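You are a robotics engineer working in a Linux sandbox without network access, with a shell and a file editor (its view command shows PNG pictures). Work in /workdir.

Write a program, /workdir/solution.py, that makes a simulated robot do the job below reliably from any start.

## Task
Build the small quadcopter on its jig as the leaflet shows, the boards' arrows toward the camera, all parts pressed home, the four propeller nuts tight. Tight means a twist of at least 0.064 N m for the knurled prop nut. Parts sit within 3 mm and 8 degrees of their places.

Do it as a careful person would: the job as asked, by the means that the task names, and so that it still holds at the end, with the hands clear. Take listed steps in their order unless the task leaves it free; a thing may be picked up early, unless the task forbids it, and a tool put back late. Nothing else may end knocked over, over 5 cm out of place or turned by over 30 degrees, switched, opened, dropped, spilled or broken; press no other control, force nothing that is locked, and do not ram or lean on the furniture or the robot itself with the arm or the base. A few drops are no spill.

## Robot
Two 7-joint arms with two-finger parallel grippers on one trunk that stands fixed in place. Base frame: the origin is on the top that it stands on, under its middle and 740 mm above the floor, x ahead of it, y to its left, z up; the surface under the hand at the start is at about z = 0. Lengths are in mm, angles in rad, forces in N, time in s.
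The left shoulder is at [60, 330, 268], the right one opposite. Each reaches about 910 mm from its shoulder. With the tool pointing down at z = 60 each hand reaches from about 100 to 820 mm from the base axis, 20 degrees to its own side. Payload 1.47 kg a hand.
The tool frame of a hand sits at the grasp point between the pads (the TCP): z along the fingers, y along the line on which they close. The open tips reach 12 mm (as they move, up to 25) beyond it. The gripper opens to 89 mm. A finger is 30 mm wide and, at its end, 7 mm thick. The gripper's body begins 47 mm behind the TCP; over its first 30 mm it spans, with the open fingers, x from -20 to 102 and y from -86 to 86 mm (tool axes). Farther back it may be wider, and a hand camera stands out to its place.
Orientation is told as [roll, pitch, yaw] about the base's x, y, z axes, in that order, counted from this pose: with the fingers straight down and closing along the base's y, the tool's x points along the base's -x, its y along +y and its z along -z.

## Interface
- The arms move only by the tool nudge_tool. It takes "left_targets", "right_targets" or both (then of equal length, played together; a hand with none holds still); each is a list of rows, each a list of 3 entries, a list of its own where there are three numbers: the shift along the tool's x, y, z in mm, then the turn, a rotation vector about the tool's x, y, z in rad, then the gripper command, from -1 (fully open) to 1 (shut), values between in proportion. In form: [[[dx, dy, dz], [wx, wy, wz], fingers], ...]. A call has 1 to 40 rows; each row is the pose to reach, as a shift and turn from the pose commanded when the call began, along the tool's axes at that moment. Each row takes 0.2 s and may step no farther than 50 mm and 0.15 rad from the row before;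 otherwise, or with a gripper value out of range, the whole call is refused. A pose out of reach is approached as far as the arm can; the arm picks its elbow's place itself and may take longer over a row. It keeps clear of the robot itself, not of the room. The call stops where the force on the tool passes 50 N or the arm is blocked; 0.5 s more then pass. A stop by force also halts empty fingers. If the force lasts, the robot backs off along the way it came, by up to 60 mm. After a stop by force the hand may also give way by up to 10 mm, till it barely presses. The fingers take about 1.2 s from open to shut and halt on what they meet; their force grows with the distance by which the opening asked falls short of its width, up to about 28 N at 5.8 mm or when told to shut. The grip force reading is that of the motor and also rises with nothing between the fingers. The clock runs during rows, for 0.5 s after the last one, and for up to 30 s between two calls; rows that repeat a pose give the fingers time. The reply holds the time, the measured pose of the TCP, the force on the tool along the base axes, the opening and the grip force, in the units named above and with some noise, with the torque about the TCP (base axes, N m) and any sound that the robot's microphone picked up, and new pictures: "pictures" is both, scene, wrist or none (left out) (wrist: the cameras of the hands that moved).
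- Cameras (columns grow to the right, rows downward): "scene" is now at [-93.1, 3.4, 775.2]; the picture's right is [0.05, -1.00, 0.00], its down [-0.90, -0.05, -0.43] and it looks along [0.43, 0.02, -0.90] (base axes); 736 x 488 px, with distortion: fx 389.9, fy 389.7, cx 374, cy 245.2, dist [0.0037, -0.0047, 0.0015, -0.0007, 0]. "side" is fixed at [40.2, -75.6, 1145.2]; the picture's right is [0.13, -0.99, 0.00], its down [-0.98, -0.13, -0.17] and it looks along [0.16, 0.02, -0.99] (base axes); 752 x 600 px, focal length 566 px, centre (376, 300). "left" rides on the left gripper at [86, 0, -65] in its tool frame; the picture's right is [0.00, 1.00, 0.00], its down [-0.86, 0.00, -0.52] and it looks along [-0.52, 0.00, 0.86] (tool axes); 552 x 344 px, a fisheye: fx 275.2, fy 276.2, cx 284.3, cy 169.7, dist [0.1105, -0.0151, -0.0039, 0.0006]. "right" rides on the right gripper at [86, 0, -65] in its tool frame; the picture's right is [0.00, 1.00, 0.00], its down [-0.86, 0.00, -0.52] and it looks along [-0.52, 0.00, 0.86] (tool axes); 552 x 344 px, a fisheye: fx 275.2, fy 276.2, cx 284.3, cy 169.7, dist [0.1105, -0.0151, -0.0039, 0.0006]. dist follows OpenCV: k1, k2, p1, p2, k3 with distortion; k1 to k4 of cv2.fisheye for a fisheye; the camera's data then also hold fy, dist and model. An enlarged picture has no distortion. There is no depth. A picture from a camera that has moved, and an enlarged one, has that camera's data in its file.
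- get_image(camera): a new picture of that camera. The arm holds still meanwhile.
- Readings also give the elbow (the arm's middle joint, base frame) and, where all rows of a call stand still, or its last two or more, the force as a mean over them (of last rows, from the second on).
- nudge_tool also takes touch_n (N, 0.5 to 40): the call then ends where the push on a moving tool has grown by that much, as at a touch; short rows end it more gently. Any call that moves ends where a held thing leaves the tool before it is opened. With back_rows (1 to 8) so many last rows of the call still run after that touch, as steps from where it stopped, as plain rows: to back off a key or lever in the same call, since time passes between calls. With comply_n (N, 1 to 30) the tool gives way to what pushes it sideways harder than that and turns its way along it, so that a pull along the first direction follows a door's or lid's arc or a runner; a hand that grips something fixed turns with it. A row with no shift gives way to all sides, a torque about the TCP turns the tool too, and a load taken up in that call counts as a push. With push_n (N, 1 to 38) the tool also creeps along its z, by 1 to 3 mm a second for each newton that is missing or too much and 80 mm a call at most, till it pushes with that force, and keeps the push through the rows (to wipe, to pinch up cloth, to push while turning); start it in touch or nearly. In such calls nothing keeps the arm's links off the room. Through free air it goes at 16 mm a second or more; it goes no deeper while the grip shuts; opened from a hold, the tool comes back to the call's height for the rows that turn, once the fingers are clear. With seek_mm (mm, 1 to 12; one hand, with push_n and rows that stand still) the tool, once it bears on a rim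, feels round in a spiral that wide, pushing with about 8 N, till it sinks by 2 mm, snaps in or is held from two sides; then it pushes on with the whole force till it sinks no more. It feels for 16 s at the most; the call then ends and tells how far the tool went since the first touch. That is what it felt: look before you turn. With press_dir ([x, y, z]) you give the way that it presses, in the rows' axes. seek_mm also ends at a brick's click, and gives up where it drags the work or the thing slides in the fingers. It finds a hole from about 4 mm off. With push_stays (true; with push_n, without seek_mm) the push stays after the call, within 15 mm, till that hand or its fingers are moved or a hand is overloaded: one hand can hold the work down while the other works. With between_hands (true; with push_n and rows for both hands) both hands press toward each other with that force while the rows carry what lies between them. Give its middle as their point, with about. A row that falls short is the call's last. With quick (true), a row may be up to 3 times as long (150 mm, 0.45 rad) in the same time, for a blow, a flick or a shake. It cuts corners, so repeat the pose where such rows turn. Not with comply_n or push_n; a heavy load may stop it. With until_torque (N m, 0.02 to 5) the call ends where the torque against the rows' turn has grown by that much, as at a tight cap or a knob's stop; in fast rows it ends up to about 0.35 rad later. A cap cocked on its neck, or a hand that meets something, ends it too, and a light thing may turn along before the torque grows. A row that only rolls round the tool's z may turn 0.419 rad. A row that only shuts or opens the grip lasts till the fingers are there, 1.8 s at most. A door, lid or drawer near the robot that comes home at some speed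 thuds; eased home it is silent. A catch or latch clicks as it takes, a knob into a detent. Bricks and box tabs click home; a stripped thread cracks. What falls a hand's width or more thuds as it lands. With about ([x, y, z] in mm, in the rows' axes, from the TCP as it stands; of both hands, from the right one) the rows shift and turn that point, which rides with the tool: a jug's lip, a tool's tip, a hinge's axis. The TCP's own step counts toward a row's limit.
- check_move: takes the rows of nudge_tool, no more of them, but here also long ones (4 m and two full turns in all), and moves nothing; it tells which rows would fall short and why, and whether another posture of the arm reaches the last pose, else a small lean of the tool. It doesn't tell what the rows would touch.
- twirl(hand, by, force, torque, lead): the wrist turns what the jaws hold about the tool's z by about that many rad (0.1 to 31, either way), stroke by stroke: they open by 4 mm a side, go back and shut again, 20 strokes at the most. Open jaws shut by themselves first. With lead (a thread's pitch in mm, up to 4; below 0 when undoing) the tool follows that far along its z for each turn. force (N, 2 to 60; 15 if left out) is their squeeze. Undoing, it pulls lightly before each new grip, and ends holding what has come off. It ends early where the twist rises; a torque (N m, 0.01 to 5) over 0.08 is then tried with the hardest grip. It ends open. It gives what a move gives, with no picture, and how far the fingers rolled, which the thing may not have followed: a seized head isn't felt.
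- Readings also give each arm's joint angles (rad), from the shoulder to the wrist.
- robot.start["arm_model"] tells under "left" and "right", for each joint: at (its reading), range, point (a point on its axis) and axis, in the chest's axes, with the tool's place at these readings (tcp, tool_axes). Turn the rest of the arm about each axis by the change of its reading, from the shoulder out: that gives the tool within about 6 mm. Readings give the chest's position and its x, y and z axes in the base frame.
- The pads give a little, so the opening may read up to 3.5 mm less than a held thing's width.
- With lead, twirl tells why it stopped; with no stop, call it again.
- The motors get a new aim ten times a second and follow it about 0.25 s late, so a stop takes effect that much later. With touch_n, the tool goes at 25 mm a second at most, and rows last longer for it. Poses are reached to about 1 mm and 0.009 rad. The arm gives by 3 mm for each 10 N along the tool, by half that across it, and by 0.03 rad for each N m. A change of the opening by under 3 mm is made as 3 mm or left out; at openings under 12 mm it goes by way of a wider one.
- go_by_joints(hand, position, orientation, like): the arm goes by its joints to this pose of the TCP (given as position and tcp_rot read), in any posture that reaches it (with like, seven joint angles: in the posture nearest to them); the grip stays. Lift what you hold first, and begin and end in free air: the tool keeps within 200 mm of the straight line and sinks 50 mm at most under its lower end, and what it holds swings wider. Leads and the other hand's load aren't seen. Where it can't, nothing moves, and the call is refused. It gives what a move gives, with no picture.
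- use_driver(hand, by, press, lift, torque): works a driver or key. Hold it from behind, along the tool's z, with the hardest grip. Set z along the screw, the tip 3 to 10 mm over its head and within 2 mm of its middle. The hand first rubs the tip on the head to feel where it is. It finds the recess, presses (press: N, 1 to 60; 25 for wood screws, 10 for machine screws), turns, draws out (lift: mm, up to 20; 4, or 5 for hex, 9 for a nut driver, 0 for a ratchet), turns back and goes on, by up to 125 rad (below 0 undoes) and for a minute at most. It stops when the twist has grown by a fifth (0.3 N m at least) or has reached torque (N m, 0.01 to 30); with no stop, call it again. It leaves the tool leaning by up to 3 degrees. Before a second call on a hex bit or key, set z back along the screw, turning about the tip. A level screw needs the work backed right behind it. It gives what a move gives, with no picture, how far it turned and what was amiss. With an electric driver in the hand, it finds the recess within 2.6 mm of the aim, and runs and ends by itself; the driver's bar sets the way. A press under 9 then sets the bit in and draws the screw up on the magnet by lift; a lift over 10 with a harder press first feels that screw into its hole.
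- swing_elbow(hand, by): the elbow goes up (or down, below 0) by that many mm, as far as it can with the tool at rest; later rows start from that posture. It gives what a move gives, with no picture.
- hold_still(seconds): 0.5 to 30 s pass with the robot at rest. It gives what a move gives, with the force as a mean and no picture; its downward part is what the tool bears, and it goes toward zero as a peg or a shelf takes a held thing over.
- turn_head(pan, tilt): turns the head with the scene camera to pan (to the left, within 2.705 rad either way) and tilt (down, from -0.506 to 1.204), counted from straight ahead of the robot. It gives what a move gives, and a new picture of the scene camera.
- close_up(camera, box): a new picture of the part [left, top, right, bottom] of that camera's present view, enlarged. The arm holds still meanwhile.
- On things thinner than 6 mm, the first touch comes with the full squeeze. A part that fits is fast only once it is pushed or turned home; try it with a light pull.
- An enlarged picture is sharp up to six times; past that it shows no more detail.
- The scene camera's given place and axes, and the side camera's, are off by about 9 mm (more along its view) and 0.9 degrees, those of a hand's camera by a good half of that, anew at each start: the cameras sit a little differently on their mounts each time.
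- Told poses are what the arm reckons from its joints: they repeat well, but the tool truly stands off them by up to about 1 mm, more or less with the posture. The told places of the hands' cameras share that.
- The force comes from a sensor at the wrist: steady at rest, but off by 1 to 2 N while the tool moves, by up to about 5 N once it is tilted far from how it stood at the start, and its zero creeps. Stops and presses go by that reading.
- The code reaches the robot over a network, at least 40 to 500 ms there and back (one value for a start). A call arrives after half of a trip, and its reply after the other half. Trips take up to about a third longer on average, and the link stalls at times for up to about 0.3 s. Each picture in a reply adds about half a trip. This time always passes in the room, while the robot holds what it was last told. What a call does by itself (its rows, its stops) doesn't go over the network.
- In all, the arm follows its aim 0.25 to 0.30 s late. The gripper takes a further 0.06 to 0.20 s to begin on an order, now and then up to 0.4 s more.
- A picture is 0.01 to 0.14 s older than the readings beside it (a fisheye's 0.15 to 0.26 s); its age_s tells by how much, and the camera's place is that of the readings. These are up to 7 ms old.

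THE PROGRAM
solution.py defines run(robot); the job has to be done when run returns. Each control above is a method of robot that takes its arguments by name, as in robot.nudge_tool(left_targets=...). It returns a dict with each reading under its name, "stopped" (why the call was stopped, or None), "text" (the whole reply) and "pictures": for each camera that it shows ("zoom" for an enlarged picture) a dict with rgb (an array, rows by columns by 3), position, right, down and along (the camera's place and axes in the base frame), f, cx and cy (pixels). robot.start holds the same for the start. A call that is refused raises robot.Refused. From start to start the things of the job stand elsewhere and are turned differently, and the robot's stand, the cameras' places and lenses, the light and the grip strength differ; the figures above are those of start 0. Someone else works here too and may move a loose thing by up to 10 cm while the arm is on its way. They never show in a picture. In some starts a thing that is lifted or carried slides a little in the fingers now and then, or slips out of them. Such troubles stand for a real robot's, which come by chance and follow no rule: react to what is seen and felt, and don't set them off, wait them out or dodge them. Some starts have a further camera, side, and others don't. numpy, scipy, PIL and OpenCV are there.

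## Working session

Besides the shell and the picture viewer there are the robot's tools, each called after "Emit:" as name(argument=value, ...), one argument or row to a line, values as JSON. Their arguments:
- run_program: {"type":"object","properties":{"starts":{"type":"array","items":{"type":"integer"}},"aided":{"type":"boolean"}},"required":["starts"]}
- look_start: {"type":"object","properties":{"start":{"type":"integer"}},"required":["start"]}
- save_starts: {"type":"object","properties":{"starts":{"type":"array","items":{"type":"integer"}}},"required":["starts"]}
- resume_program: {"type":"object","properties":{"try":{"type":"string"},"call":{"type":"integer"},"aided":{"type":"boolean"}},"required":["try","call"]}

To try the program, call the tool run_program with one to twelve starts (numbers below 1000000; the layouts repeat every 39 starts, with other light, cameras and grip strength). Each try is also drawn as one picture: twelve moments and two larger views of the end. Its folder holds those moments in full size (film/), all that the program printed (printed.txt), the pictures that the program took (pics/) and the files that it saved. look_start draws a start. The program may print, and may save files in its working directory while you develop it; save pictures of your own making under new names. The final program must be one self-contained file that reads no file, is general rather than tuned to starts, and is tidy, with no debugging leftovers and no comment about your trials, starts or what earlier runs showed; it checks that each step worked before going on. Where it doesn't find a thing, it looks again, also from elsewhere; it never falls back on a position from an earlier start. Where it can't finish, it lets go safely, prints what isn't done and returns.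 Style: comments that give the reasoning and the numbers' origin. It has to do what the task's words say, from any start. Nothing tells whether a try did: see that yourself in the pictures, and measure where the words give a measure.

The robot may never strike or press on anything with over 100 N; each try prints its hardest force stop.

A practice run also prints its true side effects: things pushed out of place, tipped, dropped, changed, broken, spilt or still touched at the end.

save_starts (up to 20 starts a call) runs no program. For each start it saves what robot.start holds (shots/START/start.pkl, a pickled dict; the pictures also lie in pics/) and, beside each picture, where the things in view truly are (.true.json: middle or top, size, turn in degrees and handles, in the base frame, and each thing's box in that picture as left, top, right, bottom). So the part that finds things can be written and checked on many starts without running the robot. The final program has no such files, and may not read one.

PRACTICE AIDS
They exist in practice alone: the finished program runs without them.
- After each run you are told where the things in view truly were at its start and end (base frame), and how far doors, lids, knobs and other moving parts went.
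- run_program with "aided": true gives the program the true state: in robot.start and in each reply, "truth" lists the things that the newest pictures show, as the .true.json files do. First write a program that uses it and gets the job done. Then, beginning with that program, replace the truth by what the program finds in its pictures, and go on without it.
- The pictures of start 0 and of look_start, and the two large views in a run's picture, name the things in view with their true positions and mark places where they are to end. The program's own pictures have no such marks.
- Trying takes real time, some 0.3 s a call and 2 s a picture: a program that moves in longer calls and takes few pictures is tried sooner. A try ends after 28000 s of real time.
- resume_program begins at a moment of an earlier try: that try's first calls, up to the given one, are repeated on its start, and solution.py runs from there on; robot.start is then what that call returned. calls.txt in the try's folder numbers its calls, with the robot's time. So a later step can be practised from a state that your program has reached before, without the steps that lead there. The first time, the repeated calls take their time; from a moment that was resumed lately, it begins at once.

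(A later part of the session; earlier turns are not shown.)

```bash
cd /workdir && cat src/40_models.py src/45_finding.py
```

```text
# ---------------------------------------------------------------------------------------------
# The kit, as measured in enlarged pictures. The frame's origin is the middle of its top face,
# x toward the camera's pocket. A part's origin is the middle of its underside, as it is mounted.
# ---------------------------------------------------------------------------------------------

MOTORS = [(60.0 * a, 66.0 * b) for a, b in CORNERS]
STACK_PINS = [(15.25 * a, 15.25 * b) for a, b in CORNERS]
STANDOFFS = (40.0, 0.0), (-40.0, 0.0)
FRAME_HEIGHT = 21.4                 # of the frame's top face above the table
PEG_HEIGHT = 15.4                   # of the propellers on their rack


def frame_shape():
    shape = [box(23.7, 23.7, 0, 7, (66, 0), 1.08, "tbsh"),              # camera pocket
             box(16.7, 22.7, 0, 7, (-60, 0), 1.08, "tbsh"),             # receiver pocket
             cylinder(13.5, 0, 13.2, (-88, 0), 8, "bs"),                # antenna socket
             cylinder(12.66, 12.2, 14, (-88, 0), 9.45, "th")]
    for at in MOTORS:
        shape += [cylinder(31, -3, 0, at, edges="t"), cylinder(23, 3, 14.3, at, edges="ts"),
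                  cylinder(20, 13.3, 16, at, edges="t"), cylinder(5, 16, 32.5, at, edges="s"),
                  cylinder(3, 32, 34, at, edges="t")]
    for at in STACK_PINS:
        shape += [cylinder(6, 0, 2.4, at, edges="t"), cylinder(3, 2.4, 31.5, at, edges="s"),
                  cylinder(1.6, 31, 33, at, edges="t")]
    for at in STANDOFFS:
        shape += [cylinder(7.5, 0, 36.2, at), cylinder(5, 36.2, 42.5, at, edges="s"),
                  cylinder(3, 42, 44, at, edges="t")]
    return shape


def jig_shape():
    """The frame's plates and the jig under them. They only serve as obstacles."""
    shape = [box(156, 168, -FRAME_HEIGHT, -13), box(24, 212, -FRAME_HEIGHT, -13),
             box(180, 29, -4, 0, (-9, 0)), box(42, 42, -4, 0)]
    shape += [box(178, 15, -4, 0).moved(turn(z=np.arctan2(y, x))) for x, y in MOTORS[:2]]
    return shape + [cylinder(31, -13, 0, at) for at in MOTORS]


def board_shape():
    shape = [box(38, 38, 3.9, 5.4, edges="t")]
    return shape + [cylinder(7.5, 0, 9, at, 3.7, "th") for at in STACK_PINS]


def guard_shape():
    """The wall flares toward its upper rim."""
    shape = [cylinder(86, 0, 26, bore=82.3, edges="b"), cylinder(88.3, 26, 30, bore=86, edges="th"),
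             cylinder(82.5, 0, 0.1, bore=82.3, edges="h"), cylinder(28.6, 0, 12, bore=24.1, edges="tbh")]
    spoke = box(27, 3.75, 0, 3, (27.7, 0), edges="t")
    return shape + [spoke.moved(turn(z=i * np.pi / 2)) for i in range(4)]


def ring_of(radius, z, count=12):
    angle = (np.arange(count) + 0.5) * 2 * np.pi / count
    return np.c_[radius * np.cos(angle), radius * np.sin(angle), np.full(count, z)]


def grid_of(xs, ys, zs):
    return np.array(list(itertools.product(xs, ys, zs)), float)


class Kind:
    """A kind of part.

    colours: names of colours, each with the points where it shows; the first is the plainest.
    rests: the poses in which it may lie, the usual one first.
    period: the turn about the vertical after which it then looks the same; 0 if it is round.
    sides: (turn about its z, width there) for each way in which the fingers can close on it.
    tips: the height of the fingertips in such a grip.
    press: (opening, height) of the fingertips that press it till it snaps in, if it does.
    """

    def __init__(self, name, shape, colours, period, sides, tips, press=None, rests=(np.eye(4),)):
        self.name, self.shape, self.colours, self.rests, self.period = name, shape, colours, rests, period
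        self.sides, self.tips, self.press = sides, tips, press
        self.cloud = cloud_of(shape)
        self.middle = (self.cloud.min(0) + self.cloud.max(0)) / 2
        self.radius = np.hypot(*((self.cloud - self.middle) @ rests[0][:2, :3].T).T).max()


def all_round(width, ways):
    return [(way * 2 * np.pi / ways, width) for way in range(ways)]


def board(name, colour):
    """The colour shows best along the edges, between the grommets."""
    spots = np.vstack([grid_of((-17.5, 17.5), (-9, -5, 5, 9), [5.4]),
                       grid_of((-9, -5, 5, 9), (-17.5, 17.5), [5.4])])
    return Kind(name, board_shape(), {colour: spots}, np.pi / 2, all_round(38, 4), 1.2)


def propeller(colour):
    """The twisted blades have no fixed outline, so only the hub's edges are looked for."""
    shape = [cylinder(13.7, 0, 8.5, bore=5.6, edges="bs"), cylinder(12.7, 8.5, 9, bore=5.6, edges="th"),
             box(31, 12, 1, 8, (22.5, 0), edges=""), box(31, 12, 1, 8, (-22.5, 0), edges="")]
    spots = np.vstack([grid_of((-33, -27, -21, -15, 15, 21, 27, 33), [0], [4.5]), ring_of(4.7, 9, 4)])
    return Kind(colour + " propeller", shape, {colour: spots}, np.pi, all_round(13.7, 2), 1.0,
                rests=[shift(z=PEG_HEIGHT), np.eye(4)])


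FRAME, JIG = frame_shape(), jig_shape()
ON_ITS_SIDE = turn(y=np.pi / 2)

BOARDS = board("speed control board", "green"), board("flight control board", "blue"), board("video board", "purple")
PROPELLERS = ORANGE_PROPELLER, TEAL_PROPELLER = propeller("orange"), propeller("teal")
CAMERA = Kind(
    "camera",
    [box(19, 19, 0, 20.6)]
    + placed([cylinder(12, 9.5, 17.5), cylinder(10, 17, 18.5, edges="t")], shift(z=13.5) @ ON_ITS_SIDE),
    {"red": grid_of((-6, 0, 6), (-6, 0, 6), [20.6])},
    2 * np.pi, all_round(19, 2), 10.0, press=(0, 20.6))
RECEIVER = Kind(
    "receiver",
    [box(12, 18, 0, 18)],
    {"pale": grid_of([-4], (-6, 0, 6), (5, 10, 15))},
    np.pi, all_round(18, 2), 9.0, press=(0, 18), rests=[shift(z=6) @ ON_ITS_SIDE, np.eye(4)])
ANTENNA = Kind(
    "antenna",
    [cylinder(6.5, 0.5, 14.6, edges="bs"), cylinder(12, 15.2, 26.8), cylinder(4, 26.8, 51, edges="s"),
     cylinder(16.6, 53.1, 63.3), cylinder(10.6, 50.5, 66, edges="t")],
    {"green": grid_of([-7], (-4, 0, 4), (55, 58, 61)), "black": grid_of([-3], (-2.5, 2.5), (19, 23))},
    2 * np.pi, all_round(16.6, 24), 50.0, press=(0, 66),
    rests=[shift(z=z) @ turn(y=np.radians(angle)) for z, angle in ((4.6, 86), (3.4, 75), (13, 94), (13, 86))])
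GUARD = Kind(
    "guard",
    guard_shape(),
    {"dark": np.vstack([ring_of(43.5, 30), ring_of(13.2, 12, 8)])},
    np.pi / 2, all_round(28.6, 24), 4.0, press=(0, 3))         # the fingers shut on its hub, over the spokes
NUT = Kind(
    "nut",
    [cylinder(16.3, 3, 14, bore=5.6, edges="tbsh"), cylinder(10, 0, 14, bore=5.6, edges="h")],
    {"pale": ring_of(5.5, 14, 8)},
    0, all_round(16.3, 24), 3.0)
DECK = Kind(
    "deck",
    [box(98.2, 36, 0, 3.5), box(66, 36, 3.5, 14, wall=1.55, edges="tbsh")]
    + [cylinder(8, 0, 3.5, at, 5.9, "h") for at in STANDOFFS],
    {"yellow": np.vstack([grid_of((-27, -9, 9, 27), (-17, 17), [13.5]), grid_of((-32, 32), (-8, 8), [13.5])])},
    np.pi, all_round(36, 2), 1.5, press=(27, 14))               # one fingertip on each wall of its pocket
BATTERY = Kind(
    "battery",
    [box(60, 30, 0, 22.9, edges="bs"), box(58.7, 30, 22, 23, edges="t"), box(48.9, 29.9, 22, 23, edges="t")],
    {"pale": grid_of((-20, -10, 0, 10, 20), (-10, 10), [23]), "dark": grid_of((-27, 27), (-9, 0, 9), [23])},
    np.pi, all_round(30, 2) + [(np.pi / 2, 60), (-np.pi / 2, 60)], 13.0, press=(0, 23))
KINDS = (*BOARDS, *PROPELLERS, CAMERA, RECEIVER, ANTENNA, GUARD, NUT, DECK, BATTERY)

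LEAFLET = placed([box(414, 295, -3, 0, (0, 147.5), edges="t")], turn(z=np.pi / 2) @ turn(x=np.pi / 3))


class Seat:
    """Where a part belongs on the frame.

    guide: the height of the pins, shaft or pocket that lead it there.
    ways: into how many equal turns about its z it fits there alike, counted from angle.
    push: the force with which it is led down in the fingers.
    let_go: how far above its place it may be when they open.
    rest: how far above its place it then stands. A catch holds it 1.4 mm up till it is pressed.
    aside: how far along the frame from its middle it is pressed.
    """

    def __init__(self, kind, at, height, guide, ways, angle=0.0, push=14, let_go=3.0, rest=0.0, aside=0.0):
        self.kind, self.entry, self.push, self.let_go, self.aside = kind, guide - height, push, let_go, aside
        self.rest = 1.4 if kind.press else rest
        self.poses = [shift(*at, height) @ turn(z=angle + i * 2 * np.pi / ways) for i in range(ways)]
        self.name = f"{kind.name} at x {at[0]:.0f}, y {at[1]:.0f} of the frame"


# The leaflet's steps in their order. It shows the guards' spokes along the diagonals, the blades
# across the frame, and teal propellers front left and rear right.
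SEATS = [
    *(Seat(kind, (0, 0), 2.4 + 9 * i, 33, 1) for i, kind in enumerate(BOARDS)),
    # Over the receiver's middle the shut fingers would graze the rear standoff.
    Seat(RECEIVER, (-60, 0), 0, 7, 2, aside=-4),
    Seat(CAMERA, (66, 0), 0, 7, 1),
    # The antenna hangs in slanted fingers, where a harder push would swing it.
    Seat(ANTENNA, (-88, 0), 0, 14, 24, push=8),
    # A guard that is pushed over its motor's edge cocks and wedges; let go there, it slides down.
    *(Seat(GUARD, at, 0, 16, 4, np.pi / 4, push=4, let_go=16.5) for at in MOTORS),
    *(Seat(TEAL_PROPELLER if x * y > 0 else ORANGE_PROPELLER, (x, y), 16, 34, 2, np.pi / 2) for x, y in MOTORS),
    # A nut drops onto its thread six turns above its place.
    *(Seat(NUT, at, 25, 34, 24, push=10, let_go=8.2, rest=4.8) for at in MOTORS),
    Seat(DECK, (0, 0), 36.2, 44, 2),
    Seat(BATTERY, (0, 0), 39.7, 50.2, 2),
]


class Part:
    """One part, at a pose; merit tells how well it matched there."""

    def __init__(self, kind, pose, merit=1.0):
        self.kind, self.pose, self.merit = kind, pose, merit
        self.measured = False               # whether the pose comes from close views

    def centre(self):
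        return carry(self.pose, self.kind.middle)

    def shape(self):
        return placed(self.kind.shape, self.pose)

    def cloud(self):
        return carry(self.pose, self.kind.cloud)


# ---------------------------------------------------------------------------------------------
# Finding things: colour tells where to look, the edges tell whether it is there.
# ---------------------------------------------------------------------------------------------

def blobs(view, tint, size, level, most=14):
    """Where patches of a colour, about size mm across, lie at that height; the clearest first."""
    sigma = size / 3 * view.scale(view.on_level(view.size / 2, level))
    shrink = max(1, int(sigma / 2))
    mask = cv2.blur(view.tint(tint).astype(np.float32), (shrink, shrink))[::shrink, ::shrink]
    inner, outer = (cv2.GaussianBlur(mask, (0, 0), k * sigma / shrink) for k in (1, 2))
    standing_out = inner - outer
    peaks = np.argwhere((standing_out == ndimage.maximum_filter(standing_out, 7)) & (standing_out > 0.03))
    peaks = peaks[np.argsort(-standing_out[tuple(peaks.T)])][:most]
    return view.on_level(shrink * peaks[:, ::-1], level)


def colour_share(view, kind, pose):
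    """How fully a part at this pose shows its colours; three of four spots count as all."""
    return np.prod([min(1.0, 1.3 * view.lookup(view.tint(colour), carry(pose, spots)).mean())
                    for colour, spots in kind.colours.items()])


def headings(kind, step):
    """Turns that move a part's rim by step mm, over one period."""
    count = max(1, int(kind.period * kind.radius / step))
    return np.arange(count) * kind.period / count


def match(view, kind, poses, reach, grain):
    """The best of these poses, slid by up to reach mm, with its merit from edges and colour."""
    found = [(score * (0.25 + 0.75 * colour_share(view, kind, pose)), pose)
             for score, pose in search(view, kind.shape, poses, reach, grain)]
    return max(found, key=lambda entry: entry[0], default=(0.0, poses[0]))


def swivelled(kind, pose, angles):
    """The pose turned about the vertical through the part's middle."""
    middle = shift(*carry(pose, kind.middle))
    return [middle @ turn(z=angle) @ inverse(middle) @ pose for angle in angles]


def locate(view, kind, poses, reach):
    """(merit, pose) of a part that lies within reach of one of these poses, in two rounds."""
    pose = match(view, kind, poses, reach, 0.6)[1]
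    angles = np.arange(-4, 5) * 0.5 / kind.radius if kind.period else [0]
    return match(view, kind, swivelled(kind, pose, angles), 2.0, 0.3)


def sightings(view, kind, wanted):
    """Parts of a kind that a view may show, at the places that wanted lets pass."""
    grain = max(0.7, 1.0 / view.scale(view.on_level(view.size / 2, 0)))
    (colour, marks), found = next(iter(kind.colours.items())), []
    for rest in kind.rests:
        spots = carry(rest, marks)
        middle, size = spots.mean(0), np.sort(np.ptp(spots[:, :2], axis=0)).mean() + 6
        places = blobs(view, colour, size, middle[2])
        for place in places[wanted(places)]:
            poses = [shift(*place) @ turn(z=angle) @ shift(*-middle) @ rest for angle in headings(kind, 4.0)]
            merit, pose = match(view, kind, poses, 3 + 0.3 * size, grain)
            # The first rest is the usual one; another has to fit clearly better.
            found.append(Part(kind, pose, merit if rest is kind.rests[0] else 0.9 * merit))
    return found


def find_frame(view):
    """(merit, pose) of the frame. Two of its red motor caps, side by side, propose a pose.

    From afar its two ends look alike, so the pose is given with x toward the robot.
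    """
    best = 0.0, None
    caps = blobs(view, "red", 22, FRAME_HEIGHT + 16)
    for (first, second), i in itertools.product(itertools.permutations(caps, 2), range(4)):
        a, b = np.array(MOTORS[i - 1]), np.array(MOTORS[i])
        if abs(np.linalg.norm(second - first) - np.linalg.norm(b - a)) > 6:
            continue
        angle = np.arctan2(*(second - first)[1::-1]) - np.arctan2(*(b - a)[::-1])
        pose = shift(*(first + second) / 2) @ turn(z=angle) @ shift(*-(a + b) / 2, -16)
        if view.lookup(view.tint("red"), carry(pose, np.c_[MOTORS, np.full(4, 16)])).sum() >= 3:
            best = max([best] + search(view, FRAME, [pose], 5, 1.0), key=lambda entry: entry[0])
    merit, pose = best
    return merit, (pose if pose is None or pose[0, 0] < 0 else pose @ turn(z=np.pi))


def find_leaflet(view, frame):
    """The leaflet's pose. It stands about 200 mm behind the frame and faces it."""
    poses = [frame @ shift(-200, 0, -FRAME_HEIGHT) @ turn(z=angle) for angle in np.radians(np.arange(-20, 21))]
    found = search(view, LEAFLET, poses, 100, 2.0 * max(1.0, 0.5 / view.scale(poses[0][:3, 3])))
    return found[0][1] if found and found[0][0] > 0.3 else poses[20]


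def arrow_turn(view, pose):
    """(clearness, turn) that brings a board's x along its white arrow.

    The arrow spans from (8, +-6) to (17, 0). Each row and column of the pattern sums to
    nothing, so only slanted edges score, and chips and glare do not.
    """
    spots = grid_of(np.arange(8.5, 17.1, 0.5), np.arange(-6, 6.1, 0.5), [5.8])
    pattern = 1.0 * (np.abs(spots[:, 1]) < (17 - spots[:, 0]) * 6 / 9).reshape(18, -1)
    pattern -= pattern.mean(0)
    pattern -= pattern.mean(1)[:, None]
    colours = np.array([view.sample(view.project(carry(pose @ turn(z=i * np.pi / 2), spots))) for i in range(4)])
    light = np.log(colours.min(2) + 10)
    light = np.maximum(light, np.median(light))                # dark chips count as plain board
    scores = light @ pattern.ravel() / np.sum(pattern ** 2)
    return scores.max() - max(0.0, np.sort(scores)[-2]), turn(z=scores.argmax() * np.pi / 2)


def led_turn(view, pose):
    """(clearness, pose) of a lying receiver, turned so that its z leaves the face with the LED."""
    middle = shift(*RECEIVER.middle)
    best = 0.0, pose
    for i in range(4):
        turned = pose @ middle @ turn(x=i * np.pi / 2) @ inverse(middle)
        if unit(view.eye - turned[:3, 3]) @ turned[:3, 2] > 0.2:
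            colours = view.sample(view.project(carry(turned, grid_of(range(-4, 5), range(-7, 8), [18.3]))))
            green = np.log((colours[:, 1] + 5) / (colours[:, ::2].mean(1) + 5))
            best = max(best, (np.sort(green)[-5] - np.median(green), turned), key=lambda entry: entry[0])
    return best


def along_blades(view, kind, pose):
    """A propeller's pose, turned to where its colour lies round the hub."""
    angles = np.radians(np.arange(-30, 31))
    radii = np.r_[-34:-11, 12:35]
    points = np.stack([np.outer(np.cos(angles), radii), np.outer(np.sin(angles), radii),
                       np.full((len(angles), len(radii)), 4.5)], -1)
    weight = view.lookup(view.tint(*kind.colours), carry(pose, points)).sum(1)
    return pose @ turn(z=weight @ angles / max(1, weight.sum()))


def overlap(first, second):
    """Whether two sightings claim the same spot. The antenna alone may lie on another part."""
    apart = np.linalg.norm(first.centre() - second.centre())
    if apart > first.kind.radius + second.kind.radius or (first.kind is ANTENNA) != (second.kind is ANTENNA):
        return False
    if first.kind is second.kind and apart < 0.7 * first.kind.radius:
        return True
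    for one, other in ((first, second), (second, first)):
        footprint = cv2.convexHull(other.cloud()[:, :2].astype(np.float32))
        if cv2.pointPolygonTest(footprint, tuple(one.centre()[:2]), True) > -4:
            return True
    return False


def measure(part, views):
    """Refines a loose part's pose from close views. Tells whether it is known well enough now."""
    kind, view = part.kind, views[-1]
    if kind is ANTENNA:
        # It may lie with an end on something; two views tell its height and slope.
        head = kind.colours["green"].mean(0)
        level = shift(*carry(part.pose, head)) @ turn(z=np.arctan2(part.pose[1, 2], part.pose[0, 2]))
        fits = []
        for rest in kind.rests:
            start = level @ shift(*-carry(rest, head)[:2], -level[2, 3]) @ rest
            pose = locate(view, kind, swivelled(kind, start, np.arange(-3, 4) * 0.07), 10)[1]
            fits.append(refine(views, kind.shape, pose, (0.5, 3, 3, 0.05, 0.08, 0.001) * np.array([6, 1, 1, 1, 1, 1]),
                               pose @ shift(z=33), reaches=(3, 2, 1.5, 1, 0.6, 0.4)))
        fit = max(fits, key=lambda fit: fit.share)
        part.pose = fit.pose
        return len(views) > 1 and fit.share > 0.5
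    pose = locate(view, kind, swivelled(kind, part.pose, np.arange(-2, 3) * 2.5 / kind.radius), 4)[1]
    fit = refine([view], kind.shape, pose, (2, 2, 0.3, 0.003, 0.003, 0.05 if kind.period else 0.001))
    part.pose = fit.pose
    if fit.share < 0.55:
        return False
    if kind in PROPELLERS:
        part.pose = along_blades(view, kind, along_blades(view, kind, part.pose))
    if kind in BOARDS:
        clearness, quarter = arrow_turn(view, part.pose)
        part.pose = part.pose @ quarter
        return clearness > 0.15
    if kind is RECEIVER:
        clearness, part.pose = led_turn(view, part.pose)
        return clearness > 0.1
    return True


def hand_eye(shots, shape, frame):
    """The hand camera's error and the frame's pose that agree best with (tool pose, picture) shots."""
    def mount(error):
        return HAND_CAMERA @ as_pose(error) @ inverse(HAND_CAMERA)

    def mismatch(unknowns):
        pose = as_pose([*unknowns[6:9], 0, 0, unknowns[9]])
        # The camera is told to within about 4 mm and 0.01 rad; the table is the base's level.
        terms = [unknowns[:6] / [4, 4, 4, 0.01, 0.01, 0.01], [(unknowns[8] - FRAME_HEIGHT) / 0.2]]
        for tool, in_camera, weights in sights:
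            seen = tool @ mount(unknowns[:6]) @ in_camera
            terms.append(weights @ np.r_[(seen - pose)[:3, 3], as_step(seen @ inverse(pose))[3:]])
        return np.concatenate(terms)

    unknowns = np.r_[np.zeros(6), frame[:2, 3], FRAME_HEIGHT, heading(frame)]
    for reach, turns, lifts in ((35, range(-4, 5, 2), (-6, -2, 2, 6)), (4, (-1, 0, 1), (-2, 0, 2)), *[(0, (), ())] * 2):
        frame, sights = as_pose([*unknowns[6:9], 0, 0, unknowns[9]]), []
        for tool, picture in shots:
            camera = tool @ mount(unknowns[:6])
            view, start = View(picture, camera @ inverse(tool)), frame
            if reach:
                poses = [shift(z=z) @ frame @ turn(z=np.radians(angle)) for angle in turns for z in lifts]
                start = search(view, shape, poses, reach, 1.0 if reach > 10 else 0.5)[0][1]
            fit = refine([view], shape, start, (4, 4, 4, 0.02, 0.02, 0.03), reaches=(2, 1.5, 1, 0.7, 0.5, 0.5))
            if fit.share > 0.35:
                # The arm's own pose is good to about 0.4 mm and 0.002 rad.
                spread = np.linalg.inv(fit.info + 1e-6 * np.eye(6)) + np.diag([0.4] * 3 + [0.002] * 3) ** 2
                sights.append((tool, inverse(camera) @ fit.pose, np.linalg.inv(np.linalg.cholesky(spread))))
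        unknowns = least_squares(mismatch, unknowns, loss="soft_l1", f_scale=2.0).x
    if len(sights) < 3:
        raise Trouble("the frame cannot be measured")
    frame, error = as_pose([*unknowns[6:9], 0, 0, unknowns[9]]), mount(unknowns[:6])
    # These close views also tell the frame's front from its rear.
    views = [View(picture, tool @ error @ inverse(tool)) for tool, picture in shots]
    return error, max(frame, frame @ turn(z=np.pi),
                      key=lambda pose: sum(search(view, shape, [pose], 1)[0][0] for view in views))
```

```bash
cd /workdir && cat src/50_arm.py src/55_room.py src/58_moving.py
```

```text
# ---------------------------------------------------------------------------------------------
# The arms.
# ---------------------------------------------------------------------------------------------

FULL_OPENING = 89.0
FINGER_HALF_WIDTH = 16.0
HAND_CAMERA = shift(86, 0, -65)                     # its place in the tool frame
HAND_CAMERA_AXIS = np.array([-0.517, 0.0, 0.856])


class Trouble(Exception):
    """A step did not go as planned and has to be tried anew."""


class Hopeless(Exception):
    """A step cannot be done."""


def tip_reach(opening):
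    """How far the tips reach beyond the TCP; measured by touching the table."""
    return np.interp(opening, [0, 16, 28, 40, 55, 70, 89], [24.3, 25.2, 25.1, 24.2, 22.4, 18.7, 12.2])


def finger_shape(opening, closed=None):
    """The fingers with their links, and the room they pass in closing; measured in pictures."""
    closed = opening if closed is None else closed
    tip, shape = tip_reach(closed), []
    for side in (1, -1):
        for width, thickness, back, front in ((32, 7, 41, 0), (20, 13.7, 48, 10.5)):
            inner, outer = closed / 2, opening / 2 + thickness
            shape.append(box(width, outer - inner, tip - back, tip - front, (0, side * (inner + outer) / 2)))
        shape.append(rod((0, side * (opening / 2 + 10), tip - 51), (0, side * (opening / 2 + 43), tip - 70), 14))
    return shape


@functools.lru_cache(None)
def hand_model(opening, closed):
    """The hand up to the wrist, as solids and as points."""
    fingers = finger_shape(opening, closed)
    body = [box(55, 104, -100, -47, (3.5, 0)), box(76, 104, -155, -100), box(26, 60, -121, -82, (-46, 0)),
            box(76, 34, -100, -64, (69, 0)), cylinder(96, -290, -155)]
    return fingers + body, np.vstack([cloud_of(fingers, 5), cloud_of(body, 16)])


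class Kinematics:
    """The arm model that the robot tells, used to choose postures."""

    def __init__(self, model, chest):
        self.at, self.limits = np.array(model["at"]), np.array(model["range"])
        self.points = np.array(model["point"]) + chest
        self.axes = unit(np.array(model["axis"]))
        self.tool = shift(*(np.array(model["tcp"]) + chest))
        self.tool[:3, :3] = Rotation.from_matrix(np.array(model["tool_axes"]).T).as_matrix()
        self.base = self.points[0] * [1, 1, 0]

    def forward(self, q):
        """The tool's pose, and a point on each joint's axis with that axis."""
        chain, points, axes = np.eye(4), [], []
        for point, axis, angle in zip(self.points, self.axes, q - self.at):
            points.append(chain[:3, :3] @ point + chain[:3, 3])
            axes.append(chain[:3, :3] @ axis)
            joint = turn(*(axis * angle))
            joint[:3, 3] = point - joint[:3, :3] @ point
            chain = chain @ joint
        return chain @ self.tool, np.array(points), np.array(axes)

    def _solve(self, pose, swivel):
        """Joint angles for a pose with the elbow up and the third joint at swivel, or None."""
        x, y, _ = pose[:3, 3] - 200 * pose[:3, 2] - self.base
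        q = np.array([np.arctan2(y, x) * self.axes[0, 2] - swivel, 0.2, swivel, 2.1, 0, 1.0, 0])
        q[6] = as_step(inverse(self.forward(q)[0]) @ pose)[5] * np.sign(self.axes[6] @ self.tool[:3, 2])
        free = [0, 1, 3, 4, 5, 6]
        for _ in range(30):
            now, points, axes = self.forward(q)
            error = np.r_[(pose - now)[:3, 3] / 300, cv2.Rodrigues(pose[:3, :3] @ now[:3, :3].T)[0].ravel()]
            if np.abs(error).max() < 2e-3:
                q[[0, 4, 6]] = wrap(q[[0, 4, 6]])
                return q
            slopes = np.vstack([np.cross(axes, now[:3, 3] - points).T / 300, axes.T])[:, free]
            step = slopes.T @ np.linalg.solve(slopes @ slopes.T + 1e-4 * np.eye(6), error)
            q[free] += step / max(1.0, np.abs(step).max() / 0.4)
        return None

    def posture(self, pose):
        """Joint angles for a pose, off the joints' ends and with a bent elbow, or None.

        Near the base the elbow folds fully; swinging it aside gains some room there.
        """
        spare = np.array([0.1, 0.1, 0.1, 0.01, 0.1, 0.1, 0.2])
        for swivel in (0.0, 0.4, -0.4, 0.8, -0.8):
            q = self._solve(pose, swivel)
            if q is None or q[3] < 0.75 or abs(q[6]) > self.limits[6, 1] - spare[6]:
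                return None
            if np.all(q > self.limits[:, 0] + spare) and np.all(q < self.limits[:, 1] - spare):
                return q
        return None


class Arm:
    """One arm with its gripper and hand camera."""

    def __init__(self, robot, side):
        self.robot, self.side = robot, side
        self.kin = Kinematics(robot.start["arm_model"][side], np.array(robot.start["chest position"]))
        self.lens = robot.start["pictures"][side]
        self.mount = np.eye(4)              # error of the told camera, in the tool frame
        self.frame = None                   # the frame's pose as this arm measures it
        self.wood = WOOD_RATIOS
        self.note(robot.start)
        self.aim = self.pose                # the commanded pose, which rows count from
        self.opening = self.width           # the commanded opening

    def note(self, reply):
        self.reply = reply
        self.pose = shift(*reply[self.side + "_position"])
        self.pose[:3, :3] = Rotation.from_euler("xyz", reply[self.side + "_tcp_rot"]).as_matrix()
        self.pose = self.pose @ FINGERS_DOWN
        self.q = np.array(reply[self.side + "_joint angles"])
        self.width = reply[self.side + "_grip_width"]
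        self.squeeze = reply[self.side + "_gripper_force"]
        self.twist = reply[self.side + "_wrist_torque"][2]
        return reply

    def _rows(self, poses, pace):
        """Rows along straight lines through the poses, at most pace mm and 0.14 rad apart."""
        rows, last, back = [], self.aim, inverse(self.aim)
        grip = float(np.clip(1 - 2 * self.opening / FULL_OPENING, -1, 1))
        for pose in poses:
            step = as_step(inverse(last) @ pose)
            count = int(max(1, np.ceil(np.linalg.norm(step[:3]) / pace), np.ceil(np.linalg.norm(step[3:]) / 0.14)))
            count = min(count, 40 // len(poses))
            for i in range(1, count + 1):
                row = as_step(back @ last @ as_pose(step * i / count))
                rows.append([row[:3].tolist(), row[3:].tolist(), grip])
            last = pose
        return {self.side + "_targets": rows}

    def can_glide(self, pose):
        return "fall short" not in self.robot.check_move(**self._rows([pose], 1000))["text"]

    def _arrived(self, pose):
        reached = not self.reply["stopped"] and np.linalg.norm((self.pose - pose)[:3, 3]) < 4.0
        self.aim = pose if reached else self.pose
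        return reached

    def glide(self, *poses, opening=None, pace=45.0, **options):
        """Moves in straight lines. Tells whether the last pose was reached."""
        if opening is not None:
            self.opening = opening
        self.note(self.robot.nudge_tool(**self._rows(poses, pace), **options))
        return self._arrived(poses[-1])

    def set_opening(self, opening):
        self.glide(self.aim, opening=opening)
        return self.width

    def lowest(self):
        """The height of the fingers' lowest corner."""
        return carry(self.aim, hand_model(round(self.opening), round(self.opening))[1])[:, 2].min()

    def heard_snap(self):
        return "heard: snap" in self.reply["text"]

    def twirl(self, **options):
        """Turns what is between the fingers. Tells whether its twist ended that."""
        self.note(self.robot.twirl(hand=self.side, **options))
        self.aim, self.opening = self.pose, self.width
        return "twist" in (self.reply["stopped"] or "")

    def swing(self, pose, q):
        """Goes by the joints into posture q. Tells whether it got there."""
        angles = Rotation.from_matrix((pose @ FINGERS_DOWN)[:3, :3]).as_euler("xyz")
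        try:
            self.note(self.robot.go_by_joints(hand=self.side, position=pose[:3, 3].tolist(),
                                              orientation=angles.tolist(), like=q.tolist()))
        except self.robot.Refused:
            return False
        return self._arrived(pose)

    def photo(self, point, radius):
        """An enlarged picture from the hand camera of what lies within radius of a point."""
        lens = self.lens
        ray = carry(inverse(self.pose @ self.mount @ HAND_CAMERA), point)
        ray = np.array([ray[1], ray @ np.cross(HAND_CAMERA_AXIS, [0, 1, 0]), ray @ HAND_CAMERA_AXIS])
        angle = np.arctan2(np.hypot(*ray[:2]), ray[2])
        bent = angle * (1 + sum(k * angle ** (2 * i + 2) for i, k in enumerate(lens["dist"])))
        middle = np.array([lens["cx"], lens["cy"]]) + lens["f"] * bent * unit(ray[:2])
        size = np.array(lens["rgb"].shape[1::-1])
        half = np.clip(lens["f"] * np.arctan(radius / np.linalg.norm(ray)), 26, size[1] / 2 - 1)
        middle = np.clip(middle, half, size - half)
        reply = self.robot.close_up(camera=self.side, box=np.r_[middle - half, middle + half].tolist())
        return reply["pictures"]["zoom"]

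    def view(self, point, radius):
        """The same as a View, with the camera's error taken out and the fingers as screens."""
        return View(self.photo(point, radius), self.pose @ self.mount @ inverse(self.pose),
                    placed(finger_shape(self.width + 1), self.pose), self.wood)


# ---------------------------------------------------------------------------------------------
# What stands where, and how near a hand would come to it.
# ---------------------------------------------------------------------------------------------

TALLEST_LOOSE = 32          # a guard
TALLEST_NEAR = 90           # the boxes by the leaflet (80) and the finished quadcopter (88)

# The workplace round the jig, x toward the robot and y to its right. The table's edge lies 395 mm
# before the jig and the wall as far behind it. The neighbouring places begin 450 mm to its left
# and 570 mm to its right, and their charts, 260 mm tall, a little farther out.
WORKPLACE = np.array([[-320, -460], [390, 560]])
BOUNDS = [box(200, 4000, 0, 2000, (-480, 0)), box(500, 1000, 0, 275, (-200, -1045)),
          box(400, 1000, 0, 275, (-300, 1085))]


class Room:
    """The jig's surroundings. place is the frame's rough pose with x toward the robot."""

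    def __init__(self, place, leaflet, bases):
        self.frame = place
        self.table = place @ shift(z=-FRAME_HEIGHT)
        self.loose = []                     # Parts on the table
        self.mounted = []                   # Parts on the frame, in the frame's own axes
        self.rack = {}                      # solids under the propellers that were seen on pegs
        self.leaflet = placed(LEAFLET, leaflet)
        self.robot = [box(60, 44, 0, 330)]  # the head's post, and the arms up to their shoulders
        for base in bases:
            self.robot += [cylinder(130, 0, 200, base[:2]), cylinder(200, 200, 340, base[:2])]
        self.tall = self.leaflet + self.robot + placed(BOUNDS, self.table)
        self.fixed_cloud = cloud_of(FRAME + JIG)
        self.overviews, self.last_sight = [], None

    def add(self, part):
        self.loose.append(part)
        if part.kind in PROPELLERS and part.pose[2, 3] > PEG_HEIGHT - 3 and part.merit > 0.5:
            self.rack[tuple(np.rint(part.pose[:2, 3] / 25))] = cylinder(92, 0, 8.5, part.pose[:2, 3])

    def assembly(self):
        """The frame with what is mounted, in its own axes."""
        return FRAME + [solid for part in self.mounted for solid in part.shape()]

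    def on_table(self, points):
        """Which points lie where a part of the kit could."""
        local = carry(inverse(self.table), points)[:, :2]
        inside = np.all((local > WORKPLACE[0]) & (local < WORKPLACE[1]), axis=1)
        return inside & (np.min([solid.distance(points) for solid in self.robot], axis=0) > 5)

    def table_points(self, pitch):
        points = carry(self.table, grid_of(*(np.arange(*span, pitch) for span in WORKPLACE.T), [0]))
        return points[self.on_table(points)]

    def wanting(self):
        """The kinds of which fewer have been seen than are still needed."""
        needed = collections.Counter(seat.kind for seat in SEATS)
        needed -= collections.Counter(part.kind for part in self.mounted + self.loose if part.merit > 0.55)
        return list(needed)

    def cloud_near(self, point, without=()):
        """Points on all low things that a hand at this point could meet."""
        clouds = [carry(self.frame, cloud) for cloud in [self.fixed_cloud] + [p.cloud() for p in self.mounted]]
        clouds += [part.cloud() for part in self.loose if part not in without]
        clouds += [cloud_of([solid], 5) for solid in self.rack.values()]
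        points = np.vstack(clouds)
        # The hand widens upward, so tall things count from farther off.
        return points[np.hypot(*(points - point)[:, :2].T) < 70 + 2.5 * points[:, 2]]

    def masked(self, view):
        """Where a view shows the quadcopter, its jig, the leaflet or the fingers."""
        return view.covered(placed(self.assembly() + JIG, self.frame) + self.leaflet + view.screens, 1)

    @staticmethod
    def bare(view):
        return cv2.morphologyEx(view.tint("wood").astype(np.uint8), cv2.MORPH_CLOSE, np.ones((5, 5))) > 0

    def known(self, view):
        """Where a view shows bare table, the rack or a loose part that has been found."""
        solids = [solid for part in self.loose for solid in part.shape()]
        return self.bare(view) | view.covered(solids + list(self.rack.values()), 3)

    def sight(self, view):
        """A view with the masks of where it shows nothing unknown, and where it is blocked."""
        fixed = view.covered(placed(self.assembly() + JIG, self.frame) + self.leaflet, 3)
        return view, self.known(view) | fixed, view.covered(view.screens, 2)

    def seen_free(self, points):
        """Which points a camera has looked through. For low ones the newest sight decides."""
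        free = np.zeros(len(points), bool)
        for view, clear, _ in self.overviews:
            free |= view.lookup(clear, points)
        if self.last_sight:
            view, clear, hidden = self.last_sight
            free &= ~view.lookup(~hidden, points) | (points[:, 2] > TALLEST_LOOSE)
            free |= view.lookup(clear & ~hidden, points)
        return free

    def gap_to_tall(self, points):
        return min(solid.distance(points).min() for solid in self.tall)

    def clearance(self, points):
        """How far these points of a hand and its load are from all that they could meet in passing."""
        return min(points[:, 2].min() - TALLEST_NEAR + 5, self.gap_to_tall(points))

    def risk(self, tool, opening, closed, cloud):
        """What it costs to have the hand at this pose among the points of cloud; inf: it would hit."""
        solids, points = hand_model(opening, closed)
        points, cloud = carry(tool, points), carry(inverse(tool), cloud)
        near = np.inf
        if points[:, 2].min() < 0:
            return np.inf
        for solid in solids:
            close = cloud[np.abs(cloud[:, 2] - solid.pose[2, 3]) < np.linalg.norm(solid.half) + 10]
            near = min(near, solid.distance(close).min(initial=np.inf))
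            if near < 0.6:
                return np.inf
        far = self.gap_to_tall(points)
        if far < 6:
            return np.inf
        unseen = ~self.seen_free(points[points[:, 2] < TALLEST_NEAR])
        return 10 * np.exp(-near / 2.5) + 10 * np.exp(-far / 15) + 0.1 * unseen.sum()


# ---------------------------------------------------------------------------------------------
# Getting about. One arm works at a time, while the other waits aside.
# ---------------------------------------------------------------------------------------------

class Mover:
    def __init__(self, robot):
        self.arms = [Arm(robot, "left"), Arm(robot, "right")]
        self.active = None                  # the arm that is not parked
        self.room = None                    # known after the first look round
        self.failed = []                    # (arm, tool pose) that turned out not to work

    @staticmethod
    def parking(arm):
        """A pose high up beside the robot, out of the head's sight and the other arm's way."""
        side = np.sign(arm.kin.base[1])
        return shift(*(arm.kin.base + [-34, 430 * side, 400])) @ turn(z=0.05 * side) @ FINGERS_DOWN

    def use(self, arm):
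        """Makes this the working arm (or none) and parks the other."""
        if self.active not in (None, arm):
            self.travel(self.active, self.parking(self.active))
        self.active = arm

    @staticmethod
    def hand_points(arm, load=None):
        """Points on the hand and on its load, in the tool frame."""
        points = hand_model(10 * int(arm.opening / 10 + 1), 20)[1][::2]
        return points if load is None else np.vstack([points, load[::4]])

    def lifted(self, arm, tool, load=None):
        """The pose above this one at which hand and load pass over all low things."""
        lowest = carry(tool, self.hand_points(arm, load))[:, 2].min()
        return shift(z=max(0.0, TALLEST_NEAR + 13 - lowest)) @ tool

    def workable(self, arm, tool):
        """Whether the arm can take this pose and rise from it."""
        for other, pose in self.failed:
            if (other is arm and np.linalg.norm((pose - tool)[:2, 3]) < 30
                    and np.linalg.norm(as_step(inverse(pose) @ tool)[3:]) < 0.5):
                return False
        return all(arm.kin.posture(pose) is not None for pose in (tool, self.lifted(arm, tool)))

    def arm_cost(self, arm, tool):
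        """Changing arms and long turns take time; the ends of the reach and the other arm cramp it."""
        cost = 0.3 * abs(wrap(heading(tool) - heading(arm.aim))) if arm is self.active else 4
        for other in self.arms:
            reach = np.hypot(*(tool[:3, 3] - other.kin.base)[:2])
            cost += max(0, 250 - reach) / 20 + max(0, reach - 620) / 25 if other is arm else max(0, 260 - reach) / 8
        return cost

    @staticmethod
    def routes(arm, goal):
        """Ways to a goal as lists of poses: the direct one, then ever higher ones, also drawn in."""
        def drawn_in(pose):
            out = (pose[:3, 3] - arm.kin.base) * [1, 1, 0]
            return shift(*(380 * unit(out) - out)) @ pose

        yield [goal]
        for height in (190, 260, 340, 410):
            first, last = (shift(z=max(0.0, height - pose[2, 3])) @ pose for pose in (arm.aim, goal))
            yield from ([last, goal], [first, goal], [first, last, goal], [first, drawn_in(first), last, goal],
                        [first, drawn_in(last), last, goal], [first, drawn_in(first), drawn_in(last), last, goal])

    def legs(self, arm, route, points, least):
        """(pose, posture) for each leg of a route, or None if it passes nearer to something than least.

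        Short and upright legs go in a straight line and have no posture; the others go by the joints.
        """
        legs, here, now = [], arm.aim, arm.q
        shares = np.linspace(0.06, 0.94, 12)
        for pose in route:
            way, step, q = (pose - here)[:3, 3], as_step(inverse(here) @ pose), arm.kin.posture(pose)
            if q is None:
                return None
            straight = np.linalg.norm(way[:2]) < 70 and np.linalg.norm(step[3:]) < 0.3 and abs(q[6] - now[6]) < 1.5
            passed = (here @ as_pose(share * step) if straight else arm.kin.forward(now + share * (q - now))[0]
                      for share in shares)
            if any(self.room.clearance(carry(tool, points)) < least for tool in passed):
                return None
            if np.abs(step).max() > 1e-3:
                legs.append((pose, None if straight else q))
            here, now = pose, q
        return legs

    def travel(self, arm, goal, load=None):
        """Lifts the hand and brings it to a pose in free air."""
        start = self.lifted(arm, arm.aim, load)
        if start[2, 3] > arm.aim[2, 3] + 6 and not arm.glide(start, pace=30):
            raise Trouble(f"the {arm.side} hand was stopped on its way up")
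        points = self.hand_points(arm, load)
        # Where start or goal lie close to something, the way need not keep farther off than they do.
        least = min([8] + [self.room.clearance(carry(pose, points)) - 3 for pose in (arm.aim, goal)])
        plans = (self.legs(arm, route, points, least) for route in self.routes(arm, goal))
        for legs in itertools.islice((legs for legs in plans if legs is not None), 3):
            if all(arm.glide(pose) if q is None else arm.swing(pose, q) for pose, q in legs):
                return
            if arm.reply["stopped"]:
                break
        self.failed.append((arm, goal))
        raise Trouble(f"the {arm.side} hand did not get through")
```

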